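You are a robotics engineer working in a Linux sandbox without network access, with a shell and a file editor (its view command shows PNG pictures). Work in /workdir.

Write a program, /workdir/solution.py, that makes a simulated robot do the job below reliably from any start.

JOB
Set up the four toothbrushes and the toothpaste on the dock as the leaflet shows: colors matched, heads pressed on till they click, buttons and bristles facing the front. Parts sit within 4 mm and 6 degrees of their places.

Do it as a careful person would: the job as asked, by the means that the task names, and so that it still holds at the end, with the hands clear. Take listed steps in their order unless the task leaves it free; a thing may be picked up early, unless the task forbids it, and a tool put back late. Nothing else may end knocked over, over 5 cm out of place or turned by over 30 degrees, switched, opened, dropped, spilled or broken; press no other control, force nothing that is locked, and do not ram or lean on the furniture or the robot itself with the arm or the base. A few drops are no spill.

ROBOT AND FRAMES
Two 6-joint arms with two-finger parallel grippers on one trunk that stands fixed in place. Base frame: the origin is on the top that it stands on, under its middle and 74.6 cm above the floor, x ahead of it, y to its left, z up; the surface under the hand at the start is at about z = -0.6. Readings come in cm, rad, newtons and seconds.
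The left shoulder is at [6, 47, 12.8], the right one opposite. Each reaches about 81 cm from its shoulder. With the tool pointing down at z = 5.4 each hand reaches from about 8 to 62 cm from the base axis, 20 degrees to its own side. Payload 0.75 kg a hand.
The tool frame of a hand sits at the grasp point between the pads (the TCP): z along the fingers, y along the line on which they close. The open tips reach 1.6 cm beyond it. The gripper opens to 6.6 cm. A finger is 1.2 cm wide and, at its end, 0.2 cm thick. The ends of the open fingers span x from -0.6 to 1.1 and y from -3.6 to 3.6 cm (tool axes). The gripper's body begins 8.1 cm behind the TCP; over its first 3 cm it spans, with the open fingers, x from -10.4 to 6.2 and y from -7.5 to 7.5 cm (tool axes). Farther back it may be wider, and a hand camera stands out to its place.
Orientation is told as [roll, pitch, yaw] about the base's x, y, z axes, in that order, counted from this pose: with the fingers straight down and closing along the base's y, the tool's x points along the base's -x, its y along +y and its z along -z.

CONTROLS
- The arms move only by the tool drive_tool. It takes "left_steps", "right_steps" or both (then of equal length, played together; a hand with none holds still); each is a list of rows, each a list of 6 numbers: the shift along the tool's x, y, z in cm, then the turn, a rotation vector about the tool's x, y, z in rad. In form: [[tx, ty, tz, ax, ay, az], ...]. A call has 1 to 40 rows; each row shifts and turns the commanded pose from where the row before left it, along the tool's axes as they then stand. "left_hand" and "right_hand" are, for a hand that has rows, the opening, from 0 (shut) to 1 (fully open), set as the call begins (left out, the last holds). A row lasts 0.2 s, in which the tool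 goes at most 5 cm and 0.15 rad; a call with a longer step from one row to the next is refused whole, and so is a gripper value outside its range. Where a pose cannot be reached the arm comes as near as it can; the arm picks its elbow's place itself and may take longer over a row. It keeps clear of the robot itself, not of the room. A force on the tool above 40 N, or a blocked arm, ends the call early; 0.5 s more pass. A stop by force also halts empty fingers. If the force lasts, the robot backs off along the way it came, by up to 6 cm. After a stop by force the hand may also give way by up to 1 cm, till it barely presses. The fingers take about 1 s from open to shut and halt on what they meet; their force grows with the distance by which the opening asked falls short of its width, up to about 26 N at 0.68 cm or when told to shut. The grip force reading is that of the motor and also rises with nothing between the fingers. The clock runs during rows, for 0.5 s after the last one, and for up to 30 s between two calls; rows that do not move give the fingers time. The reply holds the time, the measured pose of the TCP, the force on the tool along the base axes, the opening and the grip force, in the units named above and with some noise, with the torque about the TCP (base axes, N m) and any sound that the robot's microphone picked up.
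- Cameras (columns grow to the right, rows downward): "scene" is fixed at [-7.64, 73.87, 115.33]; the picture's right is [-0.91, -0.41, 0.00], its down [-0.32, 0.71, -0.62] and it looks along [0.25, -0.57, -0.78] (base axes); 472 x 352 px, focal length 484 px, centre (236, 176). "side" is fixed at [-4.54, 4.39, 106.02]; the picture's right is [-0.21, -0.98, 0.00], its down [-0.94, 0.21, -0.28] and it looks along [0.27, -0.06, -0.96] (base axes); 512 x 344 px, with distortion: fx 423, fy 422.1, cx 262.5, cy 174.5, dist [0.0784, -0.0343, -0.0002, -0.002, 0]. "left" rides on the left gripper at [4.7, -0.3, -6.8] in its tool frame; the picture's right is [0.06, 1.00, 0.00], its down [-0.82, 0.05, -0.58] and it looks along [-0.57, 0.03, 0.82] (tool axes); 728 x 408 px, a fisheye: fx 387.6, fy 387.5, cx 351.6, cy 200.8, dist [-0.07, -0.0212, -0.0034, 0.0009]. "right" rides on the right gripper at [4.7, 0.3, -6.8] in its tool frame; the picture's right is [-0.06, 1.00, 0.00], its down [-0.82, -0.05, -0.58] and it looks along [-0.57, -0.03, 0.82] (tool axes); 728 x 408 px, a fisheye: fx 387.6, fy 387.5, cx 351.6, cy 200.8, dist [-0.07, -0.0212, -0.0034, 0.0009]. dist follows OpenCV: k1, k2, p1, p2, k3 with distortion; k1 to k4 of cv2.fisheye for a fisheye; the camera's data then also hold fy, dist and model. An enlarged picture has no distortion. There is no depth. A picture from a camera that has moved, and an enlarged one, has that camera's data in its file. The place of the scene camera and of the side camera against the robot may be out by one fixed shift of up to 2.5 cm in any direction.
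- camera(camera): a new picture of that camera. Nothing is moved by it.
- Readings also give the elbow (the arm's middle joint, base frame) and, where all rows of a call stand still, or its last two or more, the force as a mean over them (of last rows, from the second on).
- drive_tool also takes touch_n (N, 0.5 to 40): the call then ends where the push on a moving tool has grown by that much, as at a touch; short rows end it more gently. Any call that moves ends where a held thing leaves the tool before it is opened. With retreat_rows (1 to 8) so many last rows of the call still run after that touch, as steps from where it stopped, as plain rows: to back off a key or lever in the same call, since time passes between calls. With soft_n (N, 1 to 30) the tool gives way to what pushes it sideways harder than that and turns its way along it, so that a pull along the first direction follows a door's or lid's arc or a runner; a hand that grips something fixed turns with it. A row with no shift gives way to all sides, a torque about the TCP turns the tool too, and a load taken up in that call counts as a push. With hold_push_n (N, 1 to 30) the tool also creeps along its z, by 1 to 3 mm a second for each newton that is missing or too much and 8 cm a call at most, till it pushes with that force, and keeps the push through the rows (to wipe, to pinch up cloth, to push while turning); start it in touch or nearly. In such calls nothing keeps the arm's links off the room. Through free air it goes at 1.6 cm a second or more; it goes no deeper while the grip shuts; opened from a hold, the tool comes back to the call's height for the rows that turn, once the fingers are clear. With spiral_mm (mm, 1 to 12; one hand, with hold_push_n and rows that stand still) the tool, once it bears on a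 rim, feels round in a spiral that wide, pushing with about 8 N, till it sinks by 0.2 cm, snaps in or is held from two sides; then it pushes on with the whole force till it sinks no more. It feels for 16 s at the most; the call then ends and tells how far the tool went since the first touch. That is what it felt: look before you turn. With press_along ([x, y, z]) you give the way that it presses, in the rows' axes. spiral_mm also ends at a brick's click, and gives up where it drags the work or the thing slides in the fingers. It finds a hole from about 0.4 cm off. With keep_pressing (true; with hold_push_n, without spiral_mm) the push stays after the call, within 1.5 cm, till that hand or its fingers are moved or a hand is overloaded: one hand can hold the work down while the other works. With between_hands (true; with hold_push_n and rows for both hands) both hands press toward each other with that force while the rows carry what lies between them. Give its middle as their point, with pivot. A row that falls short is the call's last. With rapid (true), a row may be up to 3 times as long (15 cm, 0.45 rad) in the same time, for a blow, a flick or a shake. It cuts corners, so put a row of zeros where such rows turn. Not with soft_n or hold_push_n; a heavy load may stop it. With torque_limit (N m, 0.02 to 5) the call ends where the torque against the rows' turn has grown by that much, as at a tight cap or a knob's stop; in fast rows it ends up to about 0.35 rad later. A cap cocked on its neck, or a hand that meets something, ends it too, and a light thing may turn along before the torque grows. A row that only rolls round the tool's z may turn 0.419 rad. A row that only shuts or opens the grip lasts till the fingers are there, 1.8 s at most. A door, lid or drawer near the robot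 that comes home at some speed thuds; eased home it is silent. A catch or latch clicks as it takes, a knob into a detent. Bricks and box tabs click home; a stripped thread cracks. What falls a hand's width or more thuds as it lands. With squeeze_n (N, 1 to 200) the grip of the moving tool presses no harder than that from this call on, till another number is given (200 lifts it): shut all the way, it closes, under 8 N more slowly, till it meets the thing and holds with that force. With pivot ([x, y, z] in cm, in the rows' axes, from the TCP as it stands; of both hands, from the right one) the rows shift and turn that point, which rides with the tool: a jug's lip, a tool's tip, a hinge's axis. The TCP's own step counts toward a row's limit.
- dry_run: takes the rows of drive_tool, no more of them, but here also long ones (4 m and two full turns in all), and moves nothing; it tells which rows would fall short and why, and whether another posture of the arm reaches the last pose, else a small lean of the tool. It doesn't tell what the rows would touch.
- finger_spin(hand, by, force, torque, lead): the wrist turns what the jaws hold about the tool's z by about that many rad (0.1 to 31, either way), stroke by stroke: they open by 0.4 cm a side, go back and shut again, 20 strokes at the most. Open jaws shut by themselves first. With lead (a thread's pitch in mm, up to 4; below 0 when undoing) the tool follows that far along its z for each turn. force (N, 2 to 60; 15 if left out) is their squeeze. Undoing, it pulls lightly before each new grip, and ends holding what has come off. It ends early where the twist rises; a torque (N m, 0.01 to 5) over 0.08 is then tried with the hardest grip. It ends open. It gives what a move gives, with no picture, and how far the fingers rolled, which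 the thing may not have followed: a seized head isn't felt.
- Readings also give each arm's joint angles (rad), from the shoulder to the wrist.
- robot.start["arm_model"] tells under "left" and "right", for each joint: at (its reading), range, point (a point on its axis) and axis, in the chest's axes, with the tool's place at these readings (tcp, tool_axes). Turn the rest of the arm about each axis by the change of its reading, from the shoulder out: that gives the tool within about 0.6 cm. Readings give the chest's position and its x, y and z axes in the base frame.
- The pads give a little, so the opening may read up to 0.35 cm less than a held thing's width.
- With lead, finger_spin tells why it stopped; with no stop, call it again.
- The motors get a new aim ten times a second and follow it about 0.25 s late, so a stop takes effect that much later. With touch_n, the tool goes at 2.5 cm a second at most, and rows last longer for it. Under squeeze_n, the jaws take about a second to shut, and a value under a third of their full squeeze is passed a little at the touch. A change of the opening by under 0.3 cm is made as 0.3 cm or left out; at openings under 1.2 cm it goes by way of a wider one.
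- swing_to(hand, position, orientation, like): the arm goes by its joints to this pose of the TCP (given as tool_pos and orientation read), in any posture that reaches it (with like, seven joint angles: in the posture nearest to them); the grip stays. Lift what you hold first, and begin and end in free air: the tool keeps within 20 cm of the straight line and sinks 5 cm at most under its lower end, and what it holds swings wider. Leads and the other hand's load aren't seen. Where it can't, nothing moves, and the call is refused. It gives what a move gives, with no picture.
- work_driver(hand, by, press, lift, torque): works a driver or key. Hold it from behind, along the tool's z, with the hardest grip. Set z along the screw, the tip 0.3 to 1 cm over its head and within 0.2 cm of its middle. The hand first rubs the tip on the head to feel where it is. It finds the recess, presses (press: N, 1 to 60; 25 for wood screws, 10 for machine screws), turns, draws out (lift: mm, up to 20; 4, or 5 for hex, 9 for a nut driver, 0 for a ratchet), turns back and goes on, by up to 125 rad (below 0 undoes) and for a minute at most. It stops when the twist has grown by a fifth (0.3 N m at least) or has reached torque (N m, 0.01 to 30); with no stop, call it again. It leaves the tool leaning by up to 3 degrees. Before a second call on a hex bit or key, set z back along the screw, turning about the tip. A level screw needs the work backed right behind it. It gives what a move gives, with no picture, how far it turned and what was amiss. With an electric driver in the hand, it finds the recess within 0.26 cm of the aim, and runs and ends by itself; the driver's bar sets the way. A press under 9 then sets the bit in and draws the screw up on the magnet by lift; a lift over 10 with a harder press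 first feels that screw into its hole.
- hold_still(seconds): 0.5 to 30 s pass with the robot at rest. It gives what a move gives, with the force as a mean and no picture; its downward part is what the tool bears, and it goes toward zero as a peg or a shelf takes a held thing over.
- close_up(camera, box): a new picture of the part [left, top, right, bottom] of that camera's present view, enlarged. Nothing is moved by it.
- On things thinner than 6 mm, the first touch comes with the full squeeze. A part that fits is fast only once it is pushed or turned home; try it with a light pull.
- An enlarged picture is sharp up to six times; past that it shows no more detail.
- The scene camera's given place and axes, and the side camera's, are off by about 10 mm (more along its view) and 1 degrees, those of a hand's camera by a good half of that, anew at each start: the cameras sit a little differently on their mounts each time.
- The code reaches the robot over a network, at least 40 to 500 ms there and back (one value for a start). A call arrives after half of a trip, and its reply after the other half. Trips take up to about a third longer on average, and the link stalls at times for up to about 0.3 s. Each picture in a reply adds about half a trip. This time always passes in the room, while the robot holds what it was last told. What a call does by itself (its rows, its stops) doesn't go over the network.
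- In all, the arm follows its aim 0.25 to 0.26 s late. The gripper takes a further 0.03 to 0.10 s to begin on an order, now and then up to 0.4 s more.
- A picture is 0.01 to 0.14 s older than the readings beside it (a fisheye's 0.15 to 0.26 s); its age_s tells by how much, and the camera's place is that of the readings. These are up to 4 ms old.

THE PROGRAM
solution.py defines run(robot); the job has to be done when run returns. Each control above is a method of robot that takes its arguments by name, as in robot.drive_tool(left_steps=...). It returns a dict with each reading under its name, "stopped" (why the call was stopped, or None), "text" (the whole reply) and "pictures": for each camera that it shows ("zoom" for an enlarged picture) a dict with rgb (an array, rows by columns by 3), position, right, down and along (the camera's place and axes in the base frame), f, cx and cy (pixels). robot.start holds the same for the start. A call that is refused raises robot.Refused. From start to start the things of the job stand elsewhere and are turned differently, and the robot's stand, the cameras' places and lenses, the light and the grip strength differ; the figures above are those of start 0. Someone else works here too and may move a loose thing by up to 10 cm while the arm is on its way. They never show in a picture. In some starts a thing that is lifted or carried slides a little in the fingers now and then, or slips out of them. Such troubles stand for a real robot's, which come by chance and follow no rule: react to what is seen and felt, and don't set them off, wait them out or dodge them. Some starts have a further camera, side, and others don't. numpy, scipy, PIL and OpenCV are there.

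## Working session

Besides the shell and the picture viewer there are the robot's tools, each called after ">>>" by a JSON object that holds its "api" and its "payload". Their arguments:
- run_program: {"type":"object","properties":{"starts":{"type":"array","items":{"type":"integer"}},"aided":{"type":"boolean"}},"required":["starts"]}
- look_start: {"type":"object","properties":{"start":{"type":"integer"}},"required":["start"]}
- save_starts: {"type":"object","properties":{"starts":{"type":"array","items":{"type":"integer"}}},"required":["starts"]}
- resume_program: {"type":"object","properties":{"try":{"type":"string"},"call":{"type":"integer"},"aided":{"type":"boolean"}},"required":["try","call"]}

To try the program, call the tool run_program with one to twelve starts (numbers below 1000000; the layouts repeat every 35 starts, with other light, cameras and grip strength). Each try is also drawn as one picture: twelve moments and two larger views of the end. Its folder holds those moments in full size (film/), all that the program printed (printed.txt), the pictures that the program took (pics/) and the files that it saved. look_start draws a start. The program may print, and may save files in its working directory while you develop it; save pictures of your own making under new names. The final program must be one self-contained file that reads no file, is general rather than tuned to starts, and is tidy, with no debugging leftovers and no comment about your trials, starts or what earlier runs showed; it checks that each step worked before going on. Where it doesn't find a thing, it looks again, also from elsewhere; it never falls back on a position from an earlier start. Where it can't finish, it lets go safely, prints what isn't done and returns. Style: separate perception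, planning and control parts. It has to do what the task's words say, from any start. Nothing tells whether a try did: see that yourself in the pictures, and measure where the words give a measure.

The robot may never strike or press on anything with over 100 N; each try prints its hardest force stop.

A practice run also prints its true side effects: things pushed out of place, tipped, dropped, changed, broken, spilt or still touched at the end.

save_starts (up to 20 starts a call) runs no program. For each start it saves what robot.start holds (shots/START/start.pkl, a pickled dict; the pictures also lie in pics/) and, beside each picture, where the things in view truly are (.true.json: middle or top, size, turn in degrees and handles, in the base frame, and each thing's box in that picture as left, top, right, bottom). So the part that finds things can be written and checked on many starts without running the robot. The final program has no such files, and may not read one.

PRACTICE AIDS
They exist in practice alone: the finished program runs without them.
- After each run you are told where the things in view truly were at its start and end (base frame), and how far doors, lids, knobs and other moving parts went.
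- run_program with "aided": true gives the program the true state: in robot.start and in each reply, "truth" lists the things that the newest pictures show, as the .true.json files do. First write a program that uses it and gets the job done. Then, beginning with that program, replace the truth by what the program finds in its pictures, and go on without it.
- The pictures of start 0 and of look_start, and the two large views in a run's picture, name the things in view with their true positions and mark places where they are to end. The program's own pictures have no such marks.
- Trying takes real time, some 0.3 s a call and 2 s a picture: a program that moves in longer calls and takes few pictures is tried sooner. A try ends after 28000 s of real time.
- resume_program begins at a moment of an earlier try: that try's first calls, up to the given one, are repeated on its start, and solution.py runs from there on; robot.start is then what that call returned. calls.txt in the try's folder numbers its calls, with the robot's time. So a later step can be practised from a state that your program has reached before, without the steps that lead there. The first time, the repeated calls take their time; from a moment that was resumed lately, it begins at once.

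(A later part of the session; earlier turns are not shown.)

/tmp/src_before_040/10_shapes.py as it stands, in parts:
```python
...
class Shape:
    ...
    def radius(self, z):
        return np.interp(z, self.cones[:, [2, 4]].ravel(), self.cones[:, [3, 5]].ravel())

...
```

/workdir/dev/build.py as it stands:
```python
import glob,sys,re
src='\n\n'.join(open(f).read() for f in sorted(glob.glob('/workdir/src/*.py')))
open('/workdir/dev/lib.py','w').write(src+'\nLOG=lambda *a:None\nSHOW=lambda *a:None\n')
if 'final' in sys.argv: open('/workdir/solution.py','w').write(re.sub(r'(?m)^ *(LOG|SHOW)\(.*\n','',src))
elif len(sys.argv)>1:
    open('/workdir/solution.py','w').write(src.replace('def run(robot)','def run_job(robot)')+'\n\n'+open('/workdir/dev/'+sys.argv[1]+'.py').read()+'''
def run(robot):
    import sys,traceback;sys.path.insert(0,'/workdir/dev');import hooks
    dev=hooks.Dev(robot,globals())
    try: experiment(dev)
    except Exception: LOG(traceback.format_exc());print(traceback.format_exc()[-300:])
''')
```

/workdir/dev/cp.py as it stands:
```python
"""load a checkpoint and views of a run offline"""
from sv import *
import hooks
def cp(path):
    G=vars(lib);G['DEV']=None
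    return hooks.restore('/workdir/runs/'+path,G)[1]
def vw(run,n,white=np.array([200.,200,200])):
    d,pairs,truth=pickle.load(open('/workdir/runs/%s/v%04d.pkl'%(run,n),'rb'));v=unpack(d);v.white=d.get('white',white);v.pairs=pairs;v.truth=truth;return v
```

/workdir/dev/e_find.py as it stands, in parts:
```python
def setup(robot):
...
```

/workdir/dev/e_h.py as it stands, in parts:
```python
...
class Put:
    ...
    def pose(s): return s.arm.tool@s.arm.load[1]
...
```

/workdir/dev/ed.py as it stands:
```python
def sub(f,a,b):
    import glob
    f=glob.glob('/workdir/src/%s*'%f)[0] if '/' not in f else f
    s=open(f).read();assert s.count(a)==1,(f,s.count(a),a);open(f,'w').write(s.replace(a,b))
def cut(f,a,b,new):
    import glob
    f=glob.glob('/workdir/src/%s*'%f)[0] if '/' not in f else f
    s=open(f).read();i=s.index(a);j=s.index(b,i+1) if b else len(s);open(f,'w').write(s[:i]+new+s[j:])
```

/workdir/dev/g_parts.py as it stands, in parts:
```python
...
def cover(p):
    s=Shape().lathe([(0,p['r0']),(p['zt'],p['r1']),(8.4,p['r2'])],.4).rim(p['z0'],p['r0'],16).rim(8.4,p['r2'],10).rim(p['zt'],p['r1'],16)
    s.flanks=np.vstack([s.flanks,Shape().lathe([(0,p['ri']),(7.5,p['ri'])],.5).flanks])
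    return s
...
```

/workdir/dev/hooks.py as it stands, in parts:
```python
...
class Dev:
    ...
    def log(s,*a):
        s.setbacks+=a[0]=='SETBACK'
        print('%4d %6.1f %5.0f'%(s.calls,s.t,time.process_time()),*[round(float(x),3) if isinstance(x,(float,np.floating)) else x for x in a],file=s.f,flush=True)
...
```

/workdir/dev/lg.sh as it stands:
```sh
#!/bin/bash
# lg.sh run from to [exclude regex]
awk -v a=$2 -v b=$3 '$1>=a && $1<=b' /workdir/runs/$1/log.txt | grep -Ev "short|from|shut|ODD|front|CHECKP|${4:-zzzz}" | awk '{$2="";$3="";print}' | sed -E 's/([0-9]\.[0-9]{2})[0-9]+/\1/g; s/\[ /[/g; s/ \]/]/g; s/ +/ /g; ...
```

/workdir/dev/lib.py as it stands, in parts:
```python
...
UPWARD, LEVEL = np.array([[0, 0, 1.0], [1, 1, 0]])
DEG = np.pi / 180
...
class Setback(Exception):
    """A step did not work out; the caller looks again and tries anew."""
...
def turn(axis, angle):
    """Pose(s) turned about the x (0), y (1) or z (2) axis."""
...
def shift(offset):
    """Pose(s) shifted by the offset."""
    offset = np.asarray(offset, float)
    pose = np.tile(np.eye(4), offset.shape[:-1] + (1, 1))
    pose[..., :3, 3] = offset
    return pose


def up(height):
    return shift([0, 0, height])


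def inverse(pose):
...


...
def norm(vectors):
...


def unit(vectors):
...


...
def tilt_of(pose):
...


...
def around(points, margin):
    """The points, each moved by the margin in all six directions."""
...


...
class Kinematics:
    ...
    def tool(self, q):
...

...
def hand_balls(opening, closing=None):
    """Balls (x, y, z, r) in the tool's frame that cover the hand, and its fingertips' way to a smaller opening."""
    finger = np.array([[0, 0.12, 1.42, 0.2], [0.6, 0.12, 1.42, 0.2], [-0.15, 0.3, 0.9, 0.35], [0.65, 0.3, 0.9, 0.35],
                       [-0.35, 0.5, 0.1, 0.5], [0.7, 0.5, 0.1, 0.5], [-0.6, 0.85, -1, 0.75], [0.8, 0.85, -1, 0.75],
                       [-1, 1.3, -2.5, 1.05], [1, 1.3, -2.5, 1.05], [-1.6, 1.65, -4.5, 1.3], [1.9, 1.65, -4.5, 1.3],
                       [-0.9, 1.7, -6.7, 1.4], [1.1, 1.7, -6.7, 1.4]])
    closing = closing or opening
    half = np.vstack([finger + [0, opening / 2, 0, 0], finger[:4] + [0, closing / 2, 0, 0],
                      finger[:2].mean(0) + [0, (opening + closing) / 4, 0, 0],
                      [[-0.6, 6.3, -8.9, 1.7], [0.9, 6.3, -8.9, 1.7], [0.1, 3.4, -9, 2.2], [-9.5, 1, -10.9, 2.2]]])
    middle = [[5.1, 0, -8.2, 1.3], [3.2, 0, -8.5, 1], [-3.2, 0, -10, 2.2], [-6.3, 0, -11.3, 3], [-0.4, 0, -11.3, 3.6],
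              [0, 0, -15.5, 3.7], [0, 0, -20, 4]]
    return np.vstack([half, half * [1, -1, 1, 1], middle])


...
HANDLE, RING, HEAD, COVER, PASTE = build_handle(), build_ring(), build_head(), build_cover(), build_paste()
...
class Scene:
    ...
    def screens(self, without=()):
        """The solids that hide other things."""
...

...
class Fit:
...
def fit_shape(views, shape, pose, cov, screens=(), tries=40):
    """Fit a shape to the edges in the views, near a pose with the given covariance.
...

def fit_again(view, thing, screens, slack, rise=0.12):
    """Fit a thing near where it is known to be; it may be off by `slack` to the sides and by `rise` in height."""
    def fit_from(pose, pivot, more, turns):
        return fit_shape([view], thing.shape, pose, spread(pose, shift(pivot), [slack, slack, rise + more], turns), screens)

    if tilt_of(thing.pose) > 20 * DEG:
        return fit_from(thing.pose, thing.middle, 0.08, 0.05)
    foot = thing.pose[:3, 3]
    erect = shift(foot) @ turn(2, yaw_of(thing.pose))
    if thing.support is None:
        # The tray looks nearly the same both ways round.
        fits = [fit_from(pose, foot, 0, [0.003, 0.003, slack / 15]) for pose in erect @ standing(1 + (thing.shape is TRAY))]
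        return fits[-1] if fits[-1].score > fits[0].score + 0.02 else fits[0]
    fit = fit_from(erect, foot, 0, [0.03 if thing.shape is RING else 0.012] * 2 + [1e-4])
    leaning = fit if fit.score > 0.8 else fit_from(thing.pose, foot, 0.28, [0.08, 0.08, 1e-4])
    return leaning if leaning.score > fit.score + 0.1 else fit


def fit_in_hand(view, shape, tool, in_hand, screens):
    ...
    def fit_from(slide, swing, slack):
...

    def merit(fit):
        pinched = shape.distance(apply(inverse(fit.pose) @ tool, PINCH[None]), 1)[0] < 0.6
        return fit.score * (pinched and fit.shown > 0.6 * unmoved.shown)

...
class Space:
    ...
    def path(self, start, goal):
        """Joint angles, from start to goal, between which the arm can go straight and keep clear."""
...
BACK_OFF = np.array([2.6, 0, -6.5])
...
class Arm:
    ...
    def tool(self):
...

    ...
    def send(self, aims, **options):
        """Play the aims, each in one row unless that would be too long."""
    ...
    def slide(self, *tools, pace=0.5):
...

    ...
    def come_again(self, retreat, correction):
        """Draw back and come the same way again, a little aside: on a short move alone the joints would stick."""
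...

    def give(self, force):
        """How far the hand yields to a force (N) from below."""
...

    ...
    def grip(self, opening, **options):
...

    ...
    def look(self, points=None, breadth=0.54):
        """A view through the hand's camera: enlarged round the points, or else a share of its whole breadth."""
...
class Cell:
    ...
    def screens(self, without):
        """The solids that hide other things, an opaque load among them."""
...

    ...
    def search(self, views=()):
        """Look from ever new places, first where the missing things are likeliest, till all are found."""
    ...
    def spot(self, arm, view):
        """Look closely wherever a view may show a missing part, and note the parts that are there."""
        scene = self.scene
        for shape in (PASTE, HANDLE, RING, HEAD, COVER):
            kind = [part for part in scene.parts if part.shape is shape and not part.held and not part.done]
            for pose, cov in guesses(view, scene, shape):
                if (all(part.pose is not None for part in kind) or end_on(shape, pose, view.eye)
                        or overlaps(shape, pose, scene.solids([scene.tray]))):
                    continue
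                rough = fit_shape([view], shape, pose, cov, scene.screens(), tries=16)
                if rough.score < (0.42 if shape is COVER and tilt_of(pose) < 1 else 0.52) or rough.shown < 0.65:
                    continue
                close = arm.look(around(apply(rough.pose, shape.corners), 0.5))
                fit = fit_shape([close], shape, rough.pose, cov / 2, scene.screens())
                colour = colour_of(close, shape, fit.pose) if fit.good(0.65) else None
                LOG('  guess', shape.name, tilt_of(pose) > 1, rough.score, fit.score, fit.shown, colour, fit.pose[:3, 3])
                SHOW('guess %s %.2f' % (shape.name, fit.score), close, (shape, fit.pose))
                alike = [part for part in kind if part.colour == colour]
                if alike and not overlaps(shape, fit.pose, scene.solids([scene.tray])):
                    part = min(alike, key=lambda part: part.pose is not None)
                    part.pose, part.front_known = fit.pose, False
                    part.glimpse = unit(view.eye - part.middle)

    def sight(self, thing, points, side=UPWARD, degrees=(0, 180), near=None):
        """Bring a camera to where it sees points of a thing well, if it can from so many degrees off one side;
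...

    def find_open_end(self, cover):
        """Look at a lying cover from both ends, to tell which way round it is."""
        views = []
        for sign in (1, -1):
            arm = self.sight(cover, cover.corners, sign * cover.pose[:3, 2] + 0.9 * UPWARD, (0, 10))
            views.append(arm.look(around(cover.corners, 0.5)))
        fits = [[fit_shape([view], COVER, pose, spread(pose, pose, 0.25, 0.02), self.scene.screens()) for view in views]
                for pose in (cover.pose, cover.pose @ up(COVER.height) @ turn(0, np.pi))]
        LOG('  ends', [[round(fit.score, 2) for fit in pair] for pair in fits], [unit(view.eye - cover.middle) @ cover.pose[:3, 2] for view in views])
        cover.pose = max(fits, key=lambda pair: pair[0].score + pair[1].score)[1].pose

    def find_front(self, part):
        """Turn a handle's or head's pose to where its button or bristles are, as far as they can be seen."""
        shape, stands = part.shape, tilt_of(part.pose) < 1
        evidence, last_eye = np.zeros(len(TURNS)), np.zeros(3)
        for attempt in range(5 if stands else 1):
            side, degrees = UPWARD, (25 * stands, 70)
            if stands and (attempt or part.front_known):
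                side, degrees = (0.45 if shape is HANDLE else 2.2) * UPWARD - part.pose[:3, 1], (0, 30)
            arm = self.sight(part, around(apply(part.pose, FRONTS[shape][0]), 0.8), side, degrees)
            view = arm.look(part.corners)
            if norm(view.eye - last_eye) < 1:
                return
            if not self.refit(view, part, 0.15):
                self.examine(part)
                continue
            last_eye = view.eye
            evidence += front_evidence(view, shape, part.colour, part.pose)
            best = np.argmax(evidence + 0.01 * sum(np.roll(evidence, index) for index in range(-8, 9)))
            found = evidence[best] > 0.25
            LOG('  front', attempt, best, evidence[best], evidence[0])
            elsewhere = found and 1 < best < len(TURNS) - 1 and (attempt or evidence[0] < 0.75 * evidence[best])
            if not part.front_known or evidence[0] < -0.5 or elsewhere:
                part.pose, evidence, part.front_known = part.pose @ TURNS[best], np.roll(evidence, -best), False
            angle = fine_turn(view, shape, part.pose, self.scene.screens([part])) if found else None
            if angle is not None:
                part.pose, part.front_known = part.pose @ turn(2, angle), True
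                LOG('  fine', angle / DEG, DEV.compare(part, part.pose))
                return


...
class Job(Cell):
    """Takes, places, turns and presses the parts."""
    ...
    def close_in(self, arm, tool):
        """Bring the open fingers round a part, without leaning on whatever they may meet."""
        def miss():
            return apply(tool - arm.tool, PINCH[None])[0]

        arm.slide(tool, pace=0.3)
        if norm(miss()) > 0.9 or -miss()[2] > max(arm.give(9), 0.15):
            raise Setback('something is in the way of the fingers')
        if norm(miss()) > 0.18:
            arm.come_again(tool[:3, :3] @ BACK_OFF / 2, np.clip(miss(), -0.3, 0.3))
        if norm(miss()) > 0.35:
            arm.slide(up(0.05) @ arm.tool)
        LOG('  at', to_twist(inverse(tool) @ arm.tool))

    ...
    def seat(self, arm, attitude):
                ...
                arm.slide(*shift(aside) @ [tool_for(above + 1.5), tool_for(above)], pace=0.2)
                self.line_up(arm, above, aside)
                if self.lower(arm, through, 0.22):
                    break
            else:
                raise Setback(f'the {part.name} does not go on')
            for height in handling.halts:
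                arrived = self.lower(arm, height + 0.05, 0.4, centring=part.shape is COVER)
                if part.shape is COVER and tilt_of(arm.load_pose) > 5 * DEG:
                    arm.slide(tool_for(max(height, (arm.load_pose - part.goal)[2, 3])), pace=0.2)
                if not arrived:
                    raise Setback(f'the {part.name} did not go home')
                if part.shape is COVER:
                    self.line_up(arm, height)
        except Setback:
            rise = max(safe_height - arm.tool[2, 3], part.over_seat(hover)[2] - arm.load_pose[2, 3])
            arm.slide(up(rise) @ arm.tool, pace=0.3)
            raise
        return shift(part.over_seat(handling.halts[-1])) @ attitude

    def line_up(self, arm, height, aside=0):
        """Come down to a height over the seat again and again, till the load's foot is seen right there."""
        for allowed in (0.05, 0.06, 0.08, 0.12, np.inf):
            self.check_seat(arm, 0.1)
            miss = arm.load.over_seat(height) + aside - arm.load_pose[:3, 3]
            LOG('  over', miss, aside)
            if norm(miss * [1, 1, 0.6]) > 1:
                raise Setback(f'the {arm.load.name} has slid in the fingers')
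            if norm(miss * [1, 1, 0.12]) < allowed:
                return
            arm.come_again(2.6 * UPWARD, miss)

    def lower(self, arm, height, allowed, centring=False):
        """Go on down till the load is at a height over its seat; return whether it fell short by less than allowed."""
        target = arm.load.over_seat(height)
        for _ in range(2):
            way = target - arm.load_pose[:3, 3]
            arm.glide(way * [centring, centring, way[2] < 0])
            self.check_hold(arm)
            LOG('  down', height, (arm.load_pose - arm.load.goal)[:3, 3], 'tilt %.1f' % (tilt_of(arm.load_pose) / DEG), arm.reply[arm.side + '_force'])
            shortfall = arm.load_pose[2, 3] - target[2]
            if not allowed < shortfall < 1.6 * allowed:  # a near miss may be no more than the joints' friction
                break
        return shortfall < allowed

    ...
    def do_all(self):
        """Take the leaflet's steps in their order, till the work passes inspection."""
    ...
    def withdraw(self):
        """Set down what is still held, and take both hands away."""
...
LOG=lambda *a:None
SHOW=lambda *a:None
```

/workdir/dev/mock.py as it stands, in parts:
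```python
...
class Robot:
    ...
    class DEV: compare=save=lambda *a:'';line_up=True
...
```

```bash
cd /workdir; grep -n "def radius" -A5 src/10_shapes.py; cat dev/e_find.py; PYTHONPATH=dev python3 - <<'E'
from ed import sub,cut
sub('37','''def fit_again(''','''def surfaced(shape, pose, eye):
    """A part's pose, drawn toward the eye till its side is out of the table."""
    middle = (pose @ up(shape.height / 2))[:3, 3]
    sunk = max(shape.radius(np.array([shape.height / 2]))[0] * np.sin(tilt_of(pose)) - middle[2], 0)
    return shift((eye - middle) * sunk / (eye - middle)[2]) @ pose


def fit_again(''')
sub('37','return fit_from(thing.pose, thing.middle, 0.08, 0.05)','return fit_from(surfaced(thing.shape, thing.pose, view.eye), thing.middle, 0.08 * (thing.shape is not COVER), 0.05)')
sub('37','fit.shown > 0.6 * unmoved.shown)','fit.shown > max(0.6 * unmoved.shown, 0.2))')
sub('80','fit = fit_shape([close], shape, rough.pose, cov / 2,','fit = fit_shape([close], shape, surfaced(shape, rough.pose, view.eye), cov / 2,')
sub('80','part.pose, part.front_known = fit.pose, False\n','part.pose, part.front_known = surfaced(shape, fit.pose, view.eye), False\n')
cut('80','    def find_open_end(','    def find_front(','''    def find_open_end(self, cover):
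        """Look at a lying cover from above and from both ends, to tell which way round it is."""
        ways, scores = [copy(cover), copy(cover)], np.zeros(2)
        ways[1].pose = cover.pose @ up(COVER.height) @ turn(0, np.pi)
        for sign in (0, 1, -1):
            arm = self.sight(cover, cover.corners, sign * cover.pose[:3, 2] + 0.9 * UPWARD, (0, 10))
            view = arm.look(around(cover.corners, 1))
            scores += [fit_again(view, way, self.scene.screens(), 0.3).score for way in ways]
            LOG('  ends', scores, unit(view.eye - cover.middle) @ cover.pose[:3, 2])
            SHOW('ends', view, (COVER, cover.pose))
        cover.pose = ways[np.argmax(scores)].pose

''')
sub('05','''    middle = [[5.1, 0, -8.2, 1.3],''','''    in_sight = [3.4, 0, -4.6, 0.9]  # nothing may come right before the camera
    middle = [[5.1, 0, -8.2, 1.3],''')
sub('05','half * [1, -1, 1, 1], middle])','half * [1, -1, 1, 1], middle, in_sight])')
cut('90','''        arm.slide(tool, pace=0.3)
        if norm(miss())''','''            arm.slide(up(0.05)''','''        arm.slide(tool, pace=0.3)
        if norm(miss()) > 0.9:
            raise Setback('something is in the way of the fingers')
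        if norm(miss()) > 0.18 and -miss()[2] < arm.give(9):
            arm.come_again(tool[:3, :3] @ BACK_OFF / 2, np.clip(miss(), -0.3, 0.3))
        if norm(miss()) > 0.35 or -miss()[2] > arm.give(9):
''')
sub('90','''                    self.line_up(arm, height)
''','''                    self.line_up(arm, height, leeway=2.2)
''')
sub('90','def line_up(self, arm, height, aside=0):','def line_up(self, arm, height, aside=0, leeway=1.0):')
sub('90','if norm(miss * [1, 1, 0.12]) < allowed:','if norm(miss * [1, 1, 0.12]) < leeway * allowed:')
E
python3 dev/build.py e_step
for s in 17 19 30; do grep -n SETBACK runs/040_start$s/log.txt | cut -c1-90; done
```

```text
92:    def radius(self, z):
93-        return np.interp(z, self.cones[:, [2, 4]].ravel(), self.cones[:, [3, 5]].ravel())
94-
95-    def distance(self, points, far):
96-        """Distance of points from the solids, up to `far`."""
97-        near = ((points > self.bounds[0] - far) & (points < self.bounds[1] + far)).all(-1)
def setup(robot):
    c=DEV.load()
    if c: DEV.W=c.W;return c
    c=Job(robot);c.wake();views=c.calibrate();c.W=None
    if robot.start.get('truth'):
        d=[t for t in robot.start['truth'] if 'dock' in t['name']][0];c.W=c.scene.dock.pose@inverse(upright(*d['centre'][:2],d['yaw']*DEG,d['centre'][2]-2.1))
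    DEV.W=c.W
    try: c.search(views)
    finally:
        for p in c.scene.parts: LOG('FOUND',p.name,*([p.middle.round(1),round(tilt_of(p.pose)/DEG),DEV.compare(p,p.pose)] if p.pose is not None else []))
    DEV.save(c,'setup');return c
def experiment(robot): setup(robot)
683: 512  815.9    75 SETBACK the pink head does not go on
724: 539  854.6    77 SETBACK the pink head has swung in the fingers
1535:1117 1882.5   148 SETBACK the teal toothpaste did not go home
1576:1144 1921.5   151 SETBACK the teal toothpaste has slid in the fingers
1233: 888 1437.6   107 SETBACK the clear cover did not go home
1397:1007 1620.6   121 SETBACK the clear cover did not go home
1420:1022 1641.8   122 SETBACK the clear cover has swung in the fingers
1432: 987 1664.7   114 SETBACK the clear cover has slid in the fingers
1437: 989 1671.0   115 SETBACK the right arm cannot reach there
```

```bash
cd /workdir; bash dev/lg.sh 040_start17 1098 1165 "seat|refit" | cut -c1-110| grep -v "^11[23].* hold"; echo; bash dev/lg.sh 040_start19 868 892 "seat|refit" | cut -c1-110|tail -14; echo; bash dev/lg.sh 040_start19 990 1024 "seat|refit" | cut -c1-110 | tail -26; echo;bash dev/lg.sh 040_start30 970 989 "seat|refit" | cut -c1-110|tail -16
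```

```text
1100 hold .83 .76 3.5 [.00 -.00 -.00 -.00 .00 .00] | T [-.03 .06 -.15] tilt 2
1102 hold .77 .57 3.5 [-.00 .00 .00 .00 -.00 -.00] | T [-.15 .16 -.18] tilt 0
1104 hold .84 .70 3.5 [-.00 -.00 .00 -.00 .00 .00] | T [-.08 .15 -.1] tilt 0
1104 over [-.07 -.04 .17] [. . .]
1106 hold .83 .70 3.5 [-. .00 -.00 . .00 -.] | T [-.09 .11 -.14] tilt 0
1106 over [-.08 .01 .23] [. . .]
1108 hold .84 .70 3.5 [-. -.00 .00 -. -. .] | T [-.07 .07 -.07] tilt 1
1108 over [-.04 -.22 .51] [. . .]
1110 hold .83 .69 3.5 [. .00 . . -.00 -.] | T [-.11 .1 -.15] tilt 0
1110 over [-.11 .19 -.66] [. . .]
1112 hold .83 .69 3.5 [.00 -.00 -.00 -. . .] | T [-.13 .08 -.11] tilt 1
1112 over [.04 -.09 .67] [. . .]
1114 hold .81 .57 3.5 [. .00 -.00 . -.00 -.] | T [-.13 .06 -.13] tilt 1
1114 down 2.36 [-.00 .07 2.13] tilt .5 [2.0, -3.6, -2.0]
1116 hold .79 .53 3.5 [. .00 -.00 . . -.] | T [-.11 .11 -.16] tilt 0
1116 down .05 [-.02 .08 1.05] tilt .1 [-1.9, 6.4, 1.3]
1117 SETBACK the teal toothpaste did not go home
1117 PUT teal toothpaste True -160.0 hold 5.83 40.42 [-1.42 1.00 .69 .96 1.42 -1.60]
1119 hold .81 .76 3.5 [.00 .00 -.00 -. .00 .00] | T [-.1 .04 -.12] tilt 4
1123 over [-.05 -.07 .21] [.15 -.00 .]
1125 over [-.10 .00 .11] [.15 -.00 .]
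1127 over [-.08 -.00 .06] [.15 -.00 .]
1129 over [.04 -.18 .50] [.15 -.00 .]
1131 over [-.07 .19 -.85] [.15 -.00 .]
1133 down 2.36 [.10 -.03 2.68] tilt .9 [-1.9, -9.0, 7.8]
1135 down 2.36 [.11 -.02 2.66] tilt 1.1 [-2.0, -1.8, 9.8]
1137 over [.05 .02 -.66] [.28 .03 .]
1139 over [-.15 .01 .39] [.28 .03 .]
1141 hold .86 .70 3.5 [.00 . -.00 . .00 -.] | T [-.12 .1 -.11] tilt 0
1141 over [-.03 -.26 .38] [.28 .03 .]
1143 hold .81 .69 3.5 [-.00 -.00 -.00 . -. -.] | T [-.12 .1 -.15] tilt 1
1143 over [-.17 .43 -1.65] [.28 .03 .]
1144 SETBACK the teal toothpaste has slid in the fingers
1144 PUT teal toothpaste True -160.0 hold 5.83 40.23 [-1.42 1.00 .69 .96 1.41 -1.61]
1146 hold .85 .71 3.5 [.00 .00 -.00 -. .00 .] | T [-.07 .08 -.09] tilt 8
1148 hold .79 .57 3.5 [.00 -.00 -.00 . -.00 -.] | T [-.12 .14 -.09] tilt 0
1150 hold .84 .70 3.5 [-.00 .00 .00 -. .00 .] | T [-.1 .06 -.15] tilt 0
1150 over [-.06 -.09 .58] [-.02 -.04 .]
1152 hold .84 .69 3.5 [-. .00 .00 -. -.00 .] | T [-.11 .12 -.1] tilt 0
1152 over [-.10 .19 -.37] [-.02 -.04 .]
1154 hold .84 .69 3.5 [.00 -. -.00 -. .00 .] | T [-.12 .08 -.09] tilt 1
1154 over [.05 -.11 .63] [-.02 -.04 .]
1156 hold .83 .70 3.5 [-. -. . . . -.] | T [-.1 .07 -.13] tilt 1
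1156 over [.10 -.03 .19] [-.02 -.04 .]
1158 hold .81 .57 3.5 [.00 .00 -.00 . -.00 -.] | T [-.1 .15 -.07] tilt 1
1158 down 2.36 [-.08 -.03 2.63] tilt .6 [2.4, -12.9, 2.1]
1160 hold .82 .57 3.5 [. -. -. -. . .] | T [-.15 .11 -.09] tilt 1
1160 down 2.36 [-.02 -.01 2.44] tilt .6 [-1.8, 10.2, -.6]
1162 hold .79 .51 3.5 [.00 -. -.00 . .00 -.] | T [-.07 .12 -.13] tilt 0
1162 down .05 [-.02 -.00 .58] tilt .2 [.4, .1, 2.8]
1164 hold .77 .49 3.5 [.00 . -.00 -. .00 .] | T [-.07 .08 -.13] tilt 0
1164 down .05 [-.01 .03 .09] tilt .2 [1.1, -6.0, 4.4]

879 hold .75 .69 2.44 [.01 -. -.07 -.00 -.00 .00] | T [-.38 -.03 -.12] tilt 1
879 over [.07 -.04 .42] [-.16 .00 .00]
881 hold .75 .73 2.44 [-.01 .00 .12 .00 .02 -.00] | T [-.43 -.12 -.05] tilt 1
881 over [-.07 .00 -.1] [-.16 .00 .00]
883 hold .77 .71 2.44 [.00 . -.00 . .00 -.00] | T [-.5 -.1 -.07] tilt 0
883 down 6.95 [-.09 .00 7.22] tilt 1.8 [1.3, -5.4, 3.8]
885 hold .76 .71 2.44 [-.02 -.00 .00 . -.00 -.] | T [-.47 -.11 -.1] tilt 0
885 down 6.95 [-.08 .02 6.85] tilt 1.3 [1.8, -7.0, 3.3]
887 hold .79 .69 2.44 [.02 -.02 -.13 -.00 -.02 .00] | T [-.28 -.05 -.11] tilt 0
887 down 2.75 [-.18 .03 3.45] tilt .3 [-.2, -1.8, 5.3]
888 SETBACK the clear cover did not go home
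888 PUT clear cover True .0 hold 2.48 29.15 [-1.25 .54 1.32 1.13 1.29 -1.79]
890 hold .78 .69 2.44 [-.00 .00 . -.00 -.00 .00] | T [-.19 -.11 -.17] tilt 1
892 hold .75 .69 2.44 [-.00 .00 .00 . .00 .] | T [-.29 -.12 -.1] tilt 1

998 over [.18 .00 -.01] [-.05 .08 .00]
1000 hold .79 .73 2.42 [-.01 -.00 .02 . -.00 -.] | T [-.58 -.11 -.51] tilt 1
1000 over [.12 -.12 -.40] [-.05 .08 .00]
1002 hold .78 .73 2.42 [.00 -.00 .00 -. -.00 .] | T [-.56 -.15 -.49] tilt 1
1002 over [-.06 -.04 .11] [-.05 .08 .00]
1004 hold .75 .75 2.42 [.11 .00 -.02 -.00 -.01 .00] | T [-.45 -.16 -.42] tilt 1
1004 down 6.95 [.1 .00 6.61] tilt .3 [5.9, 23.5, 1.4]
1006 hold .76 .73 2.42 [-.08 -.00 .01 .00 .01 -.00] | T [-.53 -.06 -.44] tilt 2
1006 down 2.75 [.03 -.13 3.63] tilt 1.0 [3.0, 11.1, 3.4]
1007 SETBACK the clear cover did not go home
1007 PUT clear cover True 10.0 hold 2.12 27.92 [1.24 .54 1.35 -1.16 1.02 1.71]
1009 hold .75 .73 2.42 [-.00 .00 -.00 -. .00 .00] | T [-.44 -.27 -.51] tilt 4
1011 hold .75 .73 2.42 [.01 -.00 -.07 . .01 -.] | T [-.47 -.12 -.48] tilt 2
1013 hold .76 .73 2.42 [-.00 .00 .03 -. -.01 .] | T [-.46 -.12 -.54] tilt 3
1013 over [-.19 -.02 .13] [-.09 -.08 .00]
1015 hold .75 .73 2.42 [.01 .00 -.01 -. .00 .] | T [-.47 -.14 -.56] tilt 3
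1015 over [.08 -.13 .01] [-.09 -.08 .00]
1017 hold .78 .73 2.42 [.01 -.00 -.00 -. -.00 .00] | T [-.48 -.13 -.52] tilt 3
1017 over [.02 -.11 .24] [-.09 -.08 .00]
1019 hold .79 .73 2.42 [-.01 .00 .01 -.00 -.00 .00] | T [-.47 -.17 -.53] tilt 4
1019 over [.00 -.05 .24] [-.09 -.08 .00]
1021 hold .71 .73 2.42 [.13 -.01 -.01 -.01 -.27 .01] | T [-.35 -.17 -.43] tilt 19
1021 down 6.95 [.45 .07 7.45] tilt 17.5 [3.6, 14.1, 7.1]
1022 SETBACK the clear cover has swung in the fingers
1022 PUT clear cover True 10.0 hold 2.21 43.43 [1.18 .56 1.15 -.75 1.11 1.32]
1024 hold .67 .76 2.42 [.10 .00 -.08 -. .00 .] | T [-.32 -.24 -.27] tilt 6

977 over [-.06 -.09 .10] 0
979 hold .67 .62 2.48 [-.00 -.00 -.00 -.00 -.00 .00] | T [-.09 -.16 -.13] tilt 2
979 over [.06 .03 .12] 0
981 hold .61 .43 2.48 [.00 .00 .00 .00 .00 -.00] | T [-.03 -.16 -.16] tilt 2
981 down 1.15 [.00 -.03 1.39] tilt 1.4 [11.4, 16.4, 3.9]
982 hold .61 .43 2.48 [.04 .00 -.02 -.00 .00 .00] | T [-.02 -.12 -.16] tilt 2
982 over [.02 .09 -.29] 0
984 hold .60 .43 2.48 [-.02 -.00 .01 .00 . -.] | T [-.09 -.13 -.08] tilt 2
984 over [-.06 -.03 -.22] 0
986 hold .73 .3 2.48 [1.00 .01 -.99 -.00 .44 .00] | T [.09 1.1 -.33] tilt 2
986 over [.32 3.10 -.32] 0
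987 SETBACK the clear cover has slid in the fingers
987 PUT clear cover True 130.0 hold 4.16 31.95 [1.34 .67 .99 -1.03 1.40 1.62]
989 hold .76 .72 2.48 [-1.24 -.01 .45 .00 -.42 -.00] | T [-.16 -.07 -.21] tilt 18
989 SETBACK the right arm cannot reach there
989 PUT clear cover True -140.0 hold 3.85 56.36 [.96 .42 1.22 .31 .99 -.57]
```

```bash
cd /workdir; cat > dev/moved.py <<'E'
import sys; sys.path.insert(0,'/workdir/dev')
from cp import *
import glob,re
for lg in sorted(glob.glob('/workdir/runs/0[34]*/log.txt')):
    run=lg.split('/')[-2];txt=open(lg).read();m=re.search(r'(\d+) .*CHECKPOINT setup',txt)
    if run<sys.argv[1] or not m: continue
    c=cp('%s/cp%04d.pkl'%(run,int(m[1])))
    for l in txt.split('\n'):
        w=l.split()
        if ' short ' in l: side=w[4]
        if len(w)>5 and w[3]=='hold':
            t=np.array(re.search(r'\[([^\]]*)\]',l)[1].split(),float)
            if norm(t[:3])>0.45 or abs(t[4])>0.16:
                v=vw(run,int(w[0]));tool=v.pose@inverse(c.arms[side].true.mount)
                print(run[1:],w[0],v.pairs[0][0],'now',w[4],w[5],'before',*last,t[[0,2,4]].round(2),l.split('|')[-1][:40] if '|' in l else '')
            last=w[4:6]
E
python3 dev/moved.py 037; cd runs/040_start19; python3 ../../dev/mont.py ../../view/a.png 3 0.7 v0883_hold.jpg v1002_hold.jpg ../040_start30/v0986_hold.jpg
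```

```text
37_start0 429 head now 0.905 0.251 before 0.788 0.24 [-0.58  0.41  0.02]  T [-0.08 -0.25  0.32] tilt 2 dyaw -3.1
37_start4 713 cover now 0.789 0.718 before 0.73 0.725 [-0.06 -0.04 -0.16]  T [-0.24  0.1  -0.1 ] tilt 11
39_start13 268 handle now 0.802 0.498 before 0.842 0.372 [ 1.22  1.69 -0.  ]  T [-0.08 -0.16 -0.09] tilt 1 dyaw -3.9
39_start39 284 handle now 0.881 0.602 before 0.857 0.415 [ 1.85  2.35 -0.  ]  T [ 0.14  0.01 -0.13] tilt 1 dyaw 2.5
39_start42 169 handle now 0.855 0.53 before 0.846 0.557 [ 1.92  2.29 -0.  ]  T [-0.04 -0.07 -0.15] tilt 0 dyaw -9.4
40_start10 1175 cover now 0.78 0.51 before 0.778 0.366 [-0.13 -0.32  0.16]  T [-0.13 -0.04 -0.38] tilt 2
40_start17 245 handle now 0.809 0.614 before 0.842 0.777 [ 2.1   2.43 -0.01]  T [ 0.06  0.11 -0.12] tilt 0 dyaw 11.2
40_start17 538 head now 0.787 0.81 before 0.844 0.793 [-0.12  0.32  0.53]  T [-0.22  0.08  0.  ] tilt 30
40_start19 996 cover now 0.825 0.753 before 0.72 0.778 [-0.51 -0.02  0.04]  T [-0.62 -0.13 -0.53] tilt 1
40_start19 1021 cover now 0.719 0.736 before 0.798 0.738 [ 0.14 -0.02 -0.27]  T [-0.35 -0.17 -0.43] tilt 19
40_start30 986 cover now 0.734 0.3 before 0.609 0.43 [ 1.   -0.99  0.44]  T [ 0.09  1.1  -0.33] tilt 2
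40_start30 989 cover now 0.763 0.722 before 0.734 0.3 [-1.25  0.45 -0.43]  T [-0.16 -0.07 -0.21] tilt 18
40_start32 924 cover now 0.786 0.631 before 0.0 0.0 [ 0.41  0.33 -0.11]  T [-0.17 -0.09 -0.1 ] tilt 7
40_start32 943 cover now 0.754 0.114 before 0.86 0.241 [ 1.2   1.29 -0.06]  T [-0.21 -0.09  1.54] tilt 1
40_start32 1009 cover now 0.755 0.528 before 0.77 0.71 [ 0.34 -0.09 -0.23]  T [-0.27 -0.31 -0.25] tilt 176
40_start32 1158 cover now 0.713 0.686 before 0.643 0.734 [ 0.6  -0.43 -0.15]  T [-0.45  0.66 -0.13] tilt 165
```

View /workdir/view/a.png

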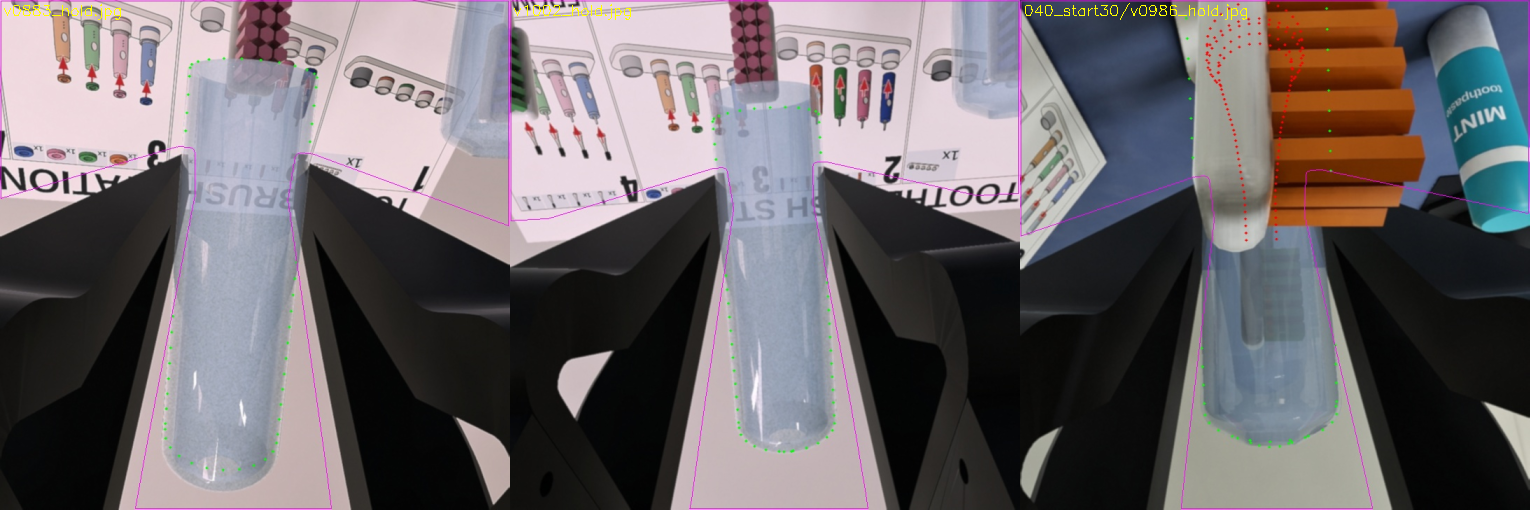

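```bash
cd /workdir; PYTHONPATH=dev python3 - <<'E'
from ed import sub,cut
sub('90','        for allowed in (0.05, 0.06, 0.08, 0.12, np.inf):','        for allowed, share in ((0.05, 0.9), (0.06, 0.7), (0.08, 0.6), (0.12, 0.6), (np.inf, 0)):')
sub('90','arm.come_again(2.6 * UPWARD, miss)','arm.come_again(2.6 * UPWARD, share * miss * [1, 1, 0.7])')
sub('90','''            if not allowed < shortfall < 1.6 * allowed:  # a near miss may be no more than the joints' friction
''','''            if not allowed < shortfall < max(1.6 * allowed, arm.give(7)):  # so much may be due to the joints' friction
''')
sub('90','if part.shape is COVER and tilt_of(arm.load_pose) > 5 * DEG:','if part.shape is COVER and 5 * DEG < tilt_of(arm.load_pose) < 16 * DEG:')
sub('37','shape.radius(np.array([shape.height / 2]))[0]','shape.radius(shape.height / 2)')
E
cat > dev/e_drop.py <<'E'
exec(open('/workdir/dev/e_find.py').read())
def experiment(robot):
    c=setup(robot);R=np.random.default_rng(int(abs(c.scene.dock.pose[0,3])*1000))
    todo=[p for ps,n in zip(c.scene.steps,eval(open('/workdir/dev/drops.txt').read())) for p in R.permutation(ps)[:int(n+R.random())]]
    pick=Job.pick
    def pick2(self,part):
        arm,route=pick(self,part)
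        if part in todo:
            todo.remove(part);arm.slide(up(R.uniform(3,12))@arm.tool@turn(1,R.uniform(-.1,.2)))
            way=unit((part.goal-arm.tool)[:3,3]*LEVEL)*R.uniform(.3,1.2)+.6*UPWARD
            LOG('FORCED DROP',part.name);DEV.setbacks-=1
            with suppress(Setback): arm.send([shift(way*i)@arm.aim for i in range(1,6)],**{arm.side+'_hand':min(1,(arm.width+1.5)/6.6)})
            arm.grip(0);raise Setback('dropped '+part.name[:9])
        return arm,route
    Job.pick=pick2
    c.do_all();c.withdraw();LOG('END',[p.name for p in c.scene.parts if not p.done]);print('END')
E
echo "[0.8,0.8,0.8,2,0.6]" > dev/drops.txt; echo "5000,14" > dev/limit.txt
sed -i "s/odd=\[l for l in r\['text'\].split('\\\\n') if l.strip() and not l.startswith(('time_s',/odd=[l for l in r['text'].split('\\\\n') if l.strip() and not l.startswith(('stops so far','time_s',/" dev/hooks.py; grep -c "stops so far" dev/hooks.py
python3 dev/build.py e_drop; cd dev; (python3 mock_all.py 20 21 22 23 8 30 2>&1 | tail -12 | cut -c1-250) & python3 mock_all.py 24 26 27 33 32 19 2>&1 | tail -12 | cut -c1-250; wait
```

```text
1
24 037_start0 sim 892 cpu 23 {'PICK': 20, 'TWIST': 4, 'SETBACK': 0} {'handle': 0.7, 'ring': 4.0, 'head': 0.7, 'cover': 3.6, 'toothpaste': 0.7} []
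26 037_start1 sim 910 cpu 24 {'PICK': 18, 'TWIST': 5, 'SETBACK': 0} {'handle': 0.6, 'ring': 1.2, 'head': 2.7, 'cover': 3.5, 'toothpaste': 0.3} []
27 037_start2 sim 813 cpu 21 {'PICK': 17, 'TWIST': 4, 'SETBACK': 0} {'handle': 2.0, 'ring': 0.5, 'head': 1.0, 'cover': 0.6, 'toothpaste': 0.3} []
33 037_start4 sim 876 cpu 21 {'PICK': 18, 'TWIST': 5, 'SETBACK': 0} {'handle': 0.6, 'ring': 1.3, 'head': 3.3, 'cover': 3.5, 'toothpaste': 0.8} []
32 037_start6 sim 875 cpu 20 {'PICK': 19, 'TWIST': 5, 'SETBACK': 0} {'handle': 0.4, 'ring': 4.1, 'head': 3.4, 'cover': 3.6, 'toothpaste': 0.3} []
19 037_start7 sim 830 cpu 18 {'PICK': 18, 'TWIST': 4, 'SETBACK': 0} {'handle': 0.9, 'ring': 0.9, 'head': 0.6, 'cover': 2.5, 'toothpaste': 3.5} []
20 037_start0 sim 842 cpu 22 {'PICK': 17, 'TWIST': 4, 'SETBACK': 0} {'handle': 0.3, 'ring': 2.2, 'head': 1.4, 'cover': 2.0, 'toothpaste': 0.4} []
21 037_start1 sim 856 cpu 22 {'PICK': 18, 'TWIST': 4, 'SETBACK': 0} {'handle': 0.7, 'ring': 0.5, 'head': 1.6, 'cover': 3.6, 'toothpaste': 1.8} []
22 037_start2 sim 800 cpu 21 {'PICK': 17, 'TWIST': 4, 'SETBACK': 0} {'handle': 0.7, 'ring': 0.8, 'head': 0.9, 'cover': 5.0, 'toothpaste': 0.3} []
23 037_start4 sim 895 cpu 20 {'PICK': 17, 'TWIST': 4, 'SETBACK': 0} {'handle': 2.2, 'ring': 0.5, 'head': 0.5, 'cover': 1.5, 'toothpaste': 0.3} []
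8 037_start6 sim 904 cpu 25 {'PICK': 17, 'TWIST': 5, 'SETBACK': 0} {'handle': 1.2, 'ring': 1.2, 'head': 3.5, 'cover': 2.5, 'toothpaste': 0.6} []
30 037_start7 sim 808 cpu 20 {'PICK': 18, 'TWIST': 4, 'SETBACK': 0} {'handle': 0.5, 'ring': 1.2, 'head': 0.6, 'cover': 3.5, 'toothpaste': 0.3} []
```

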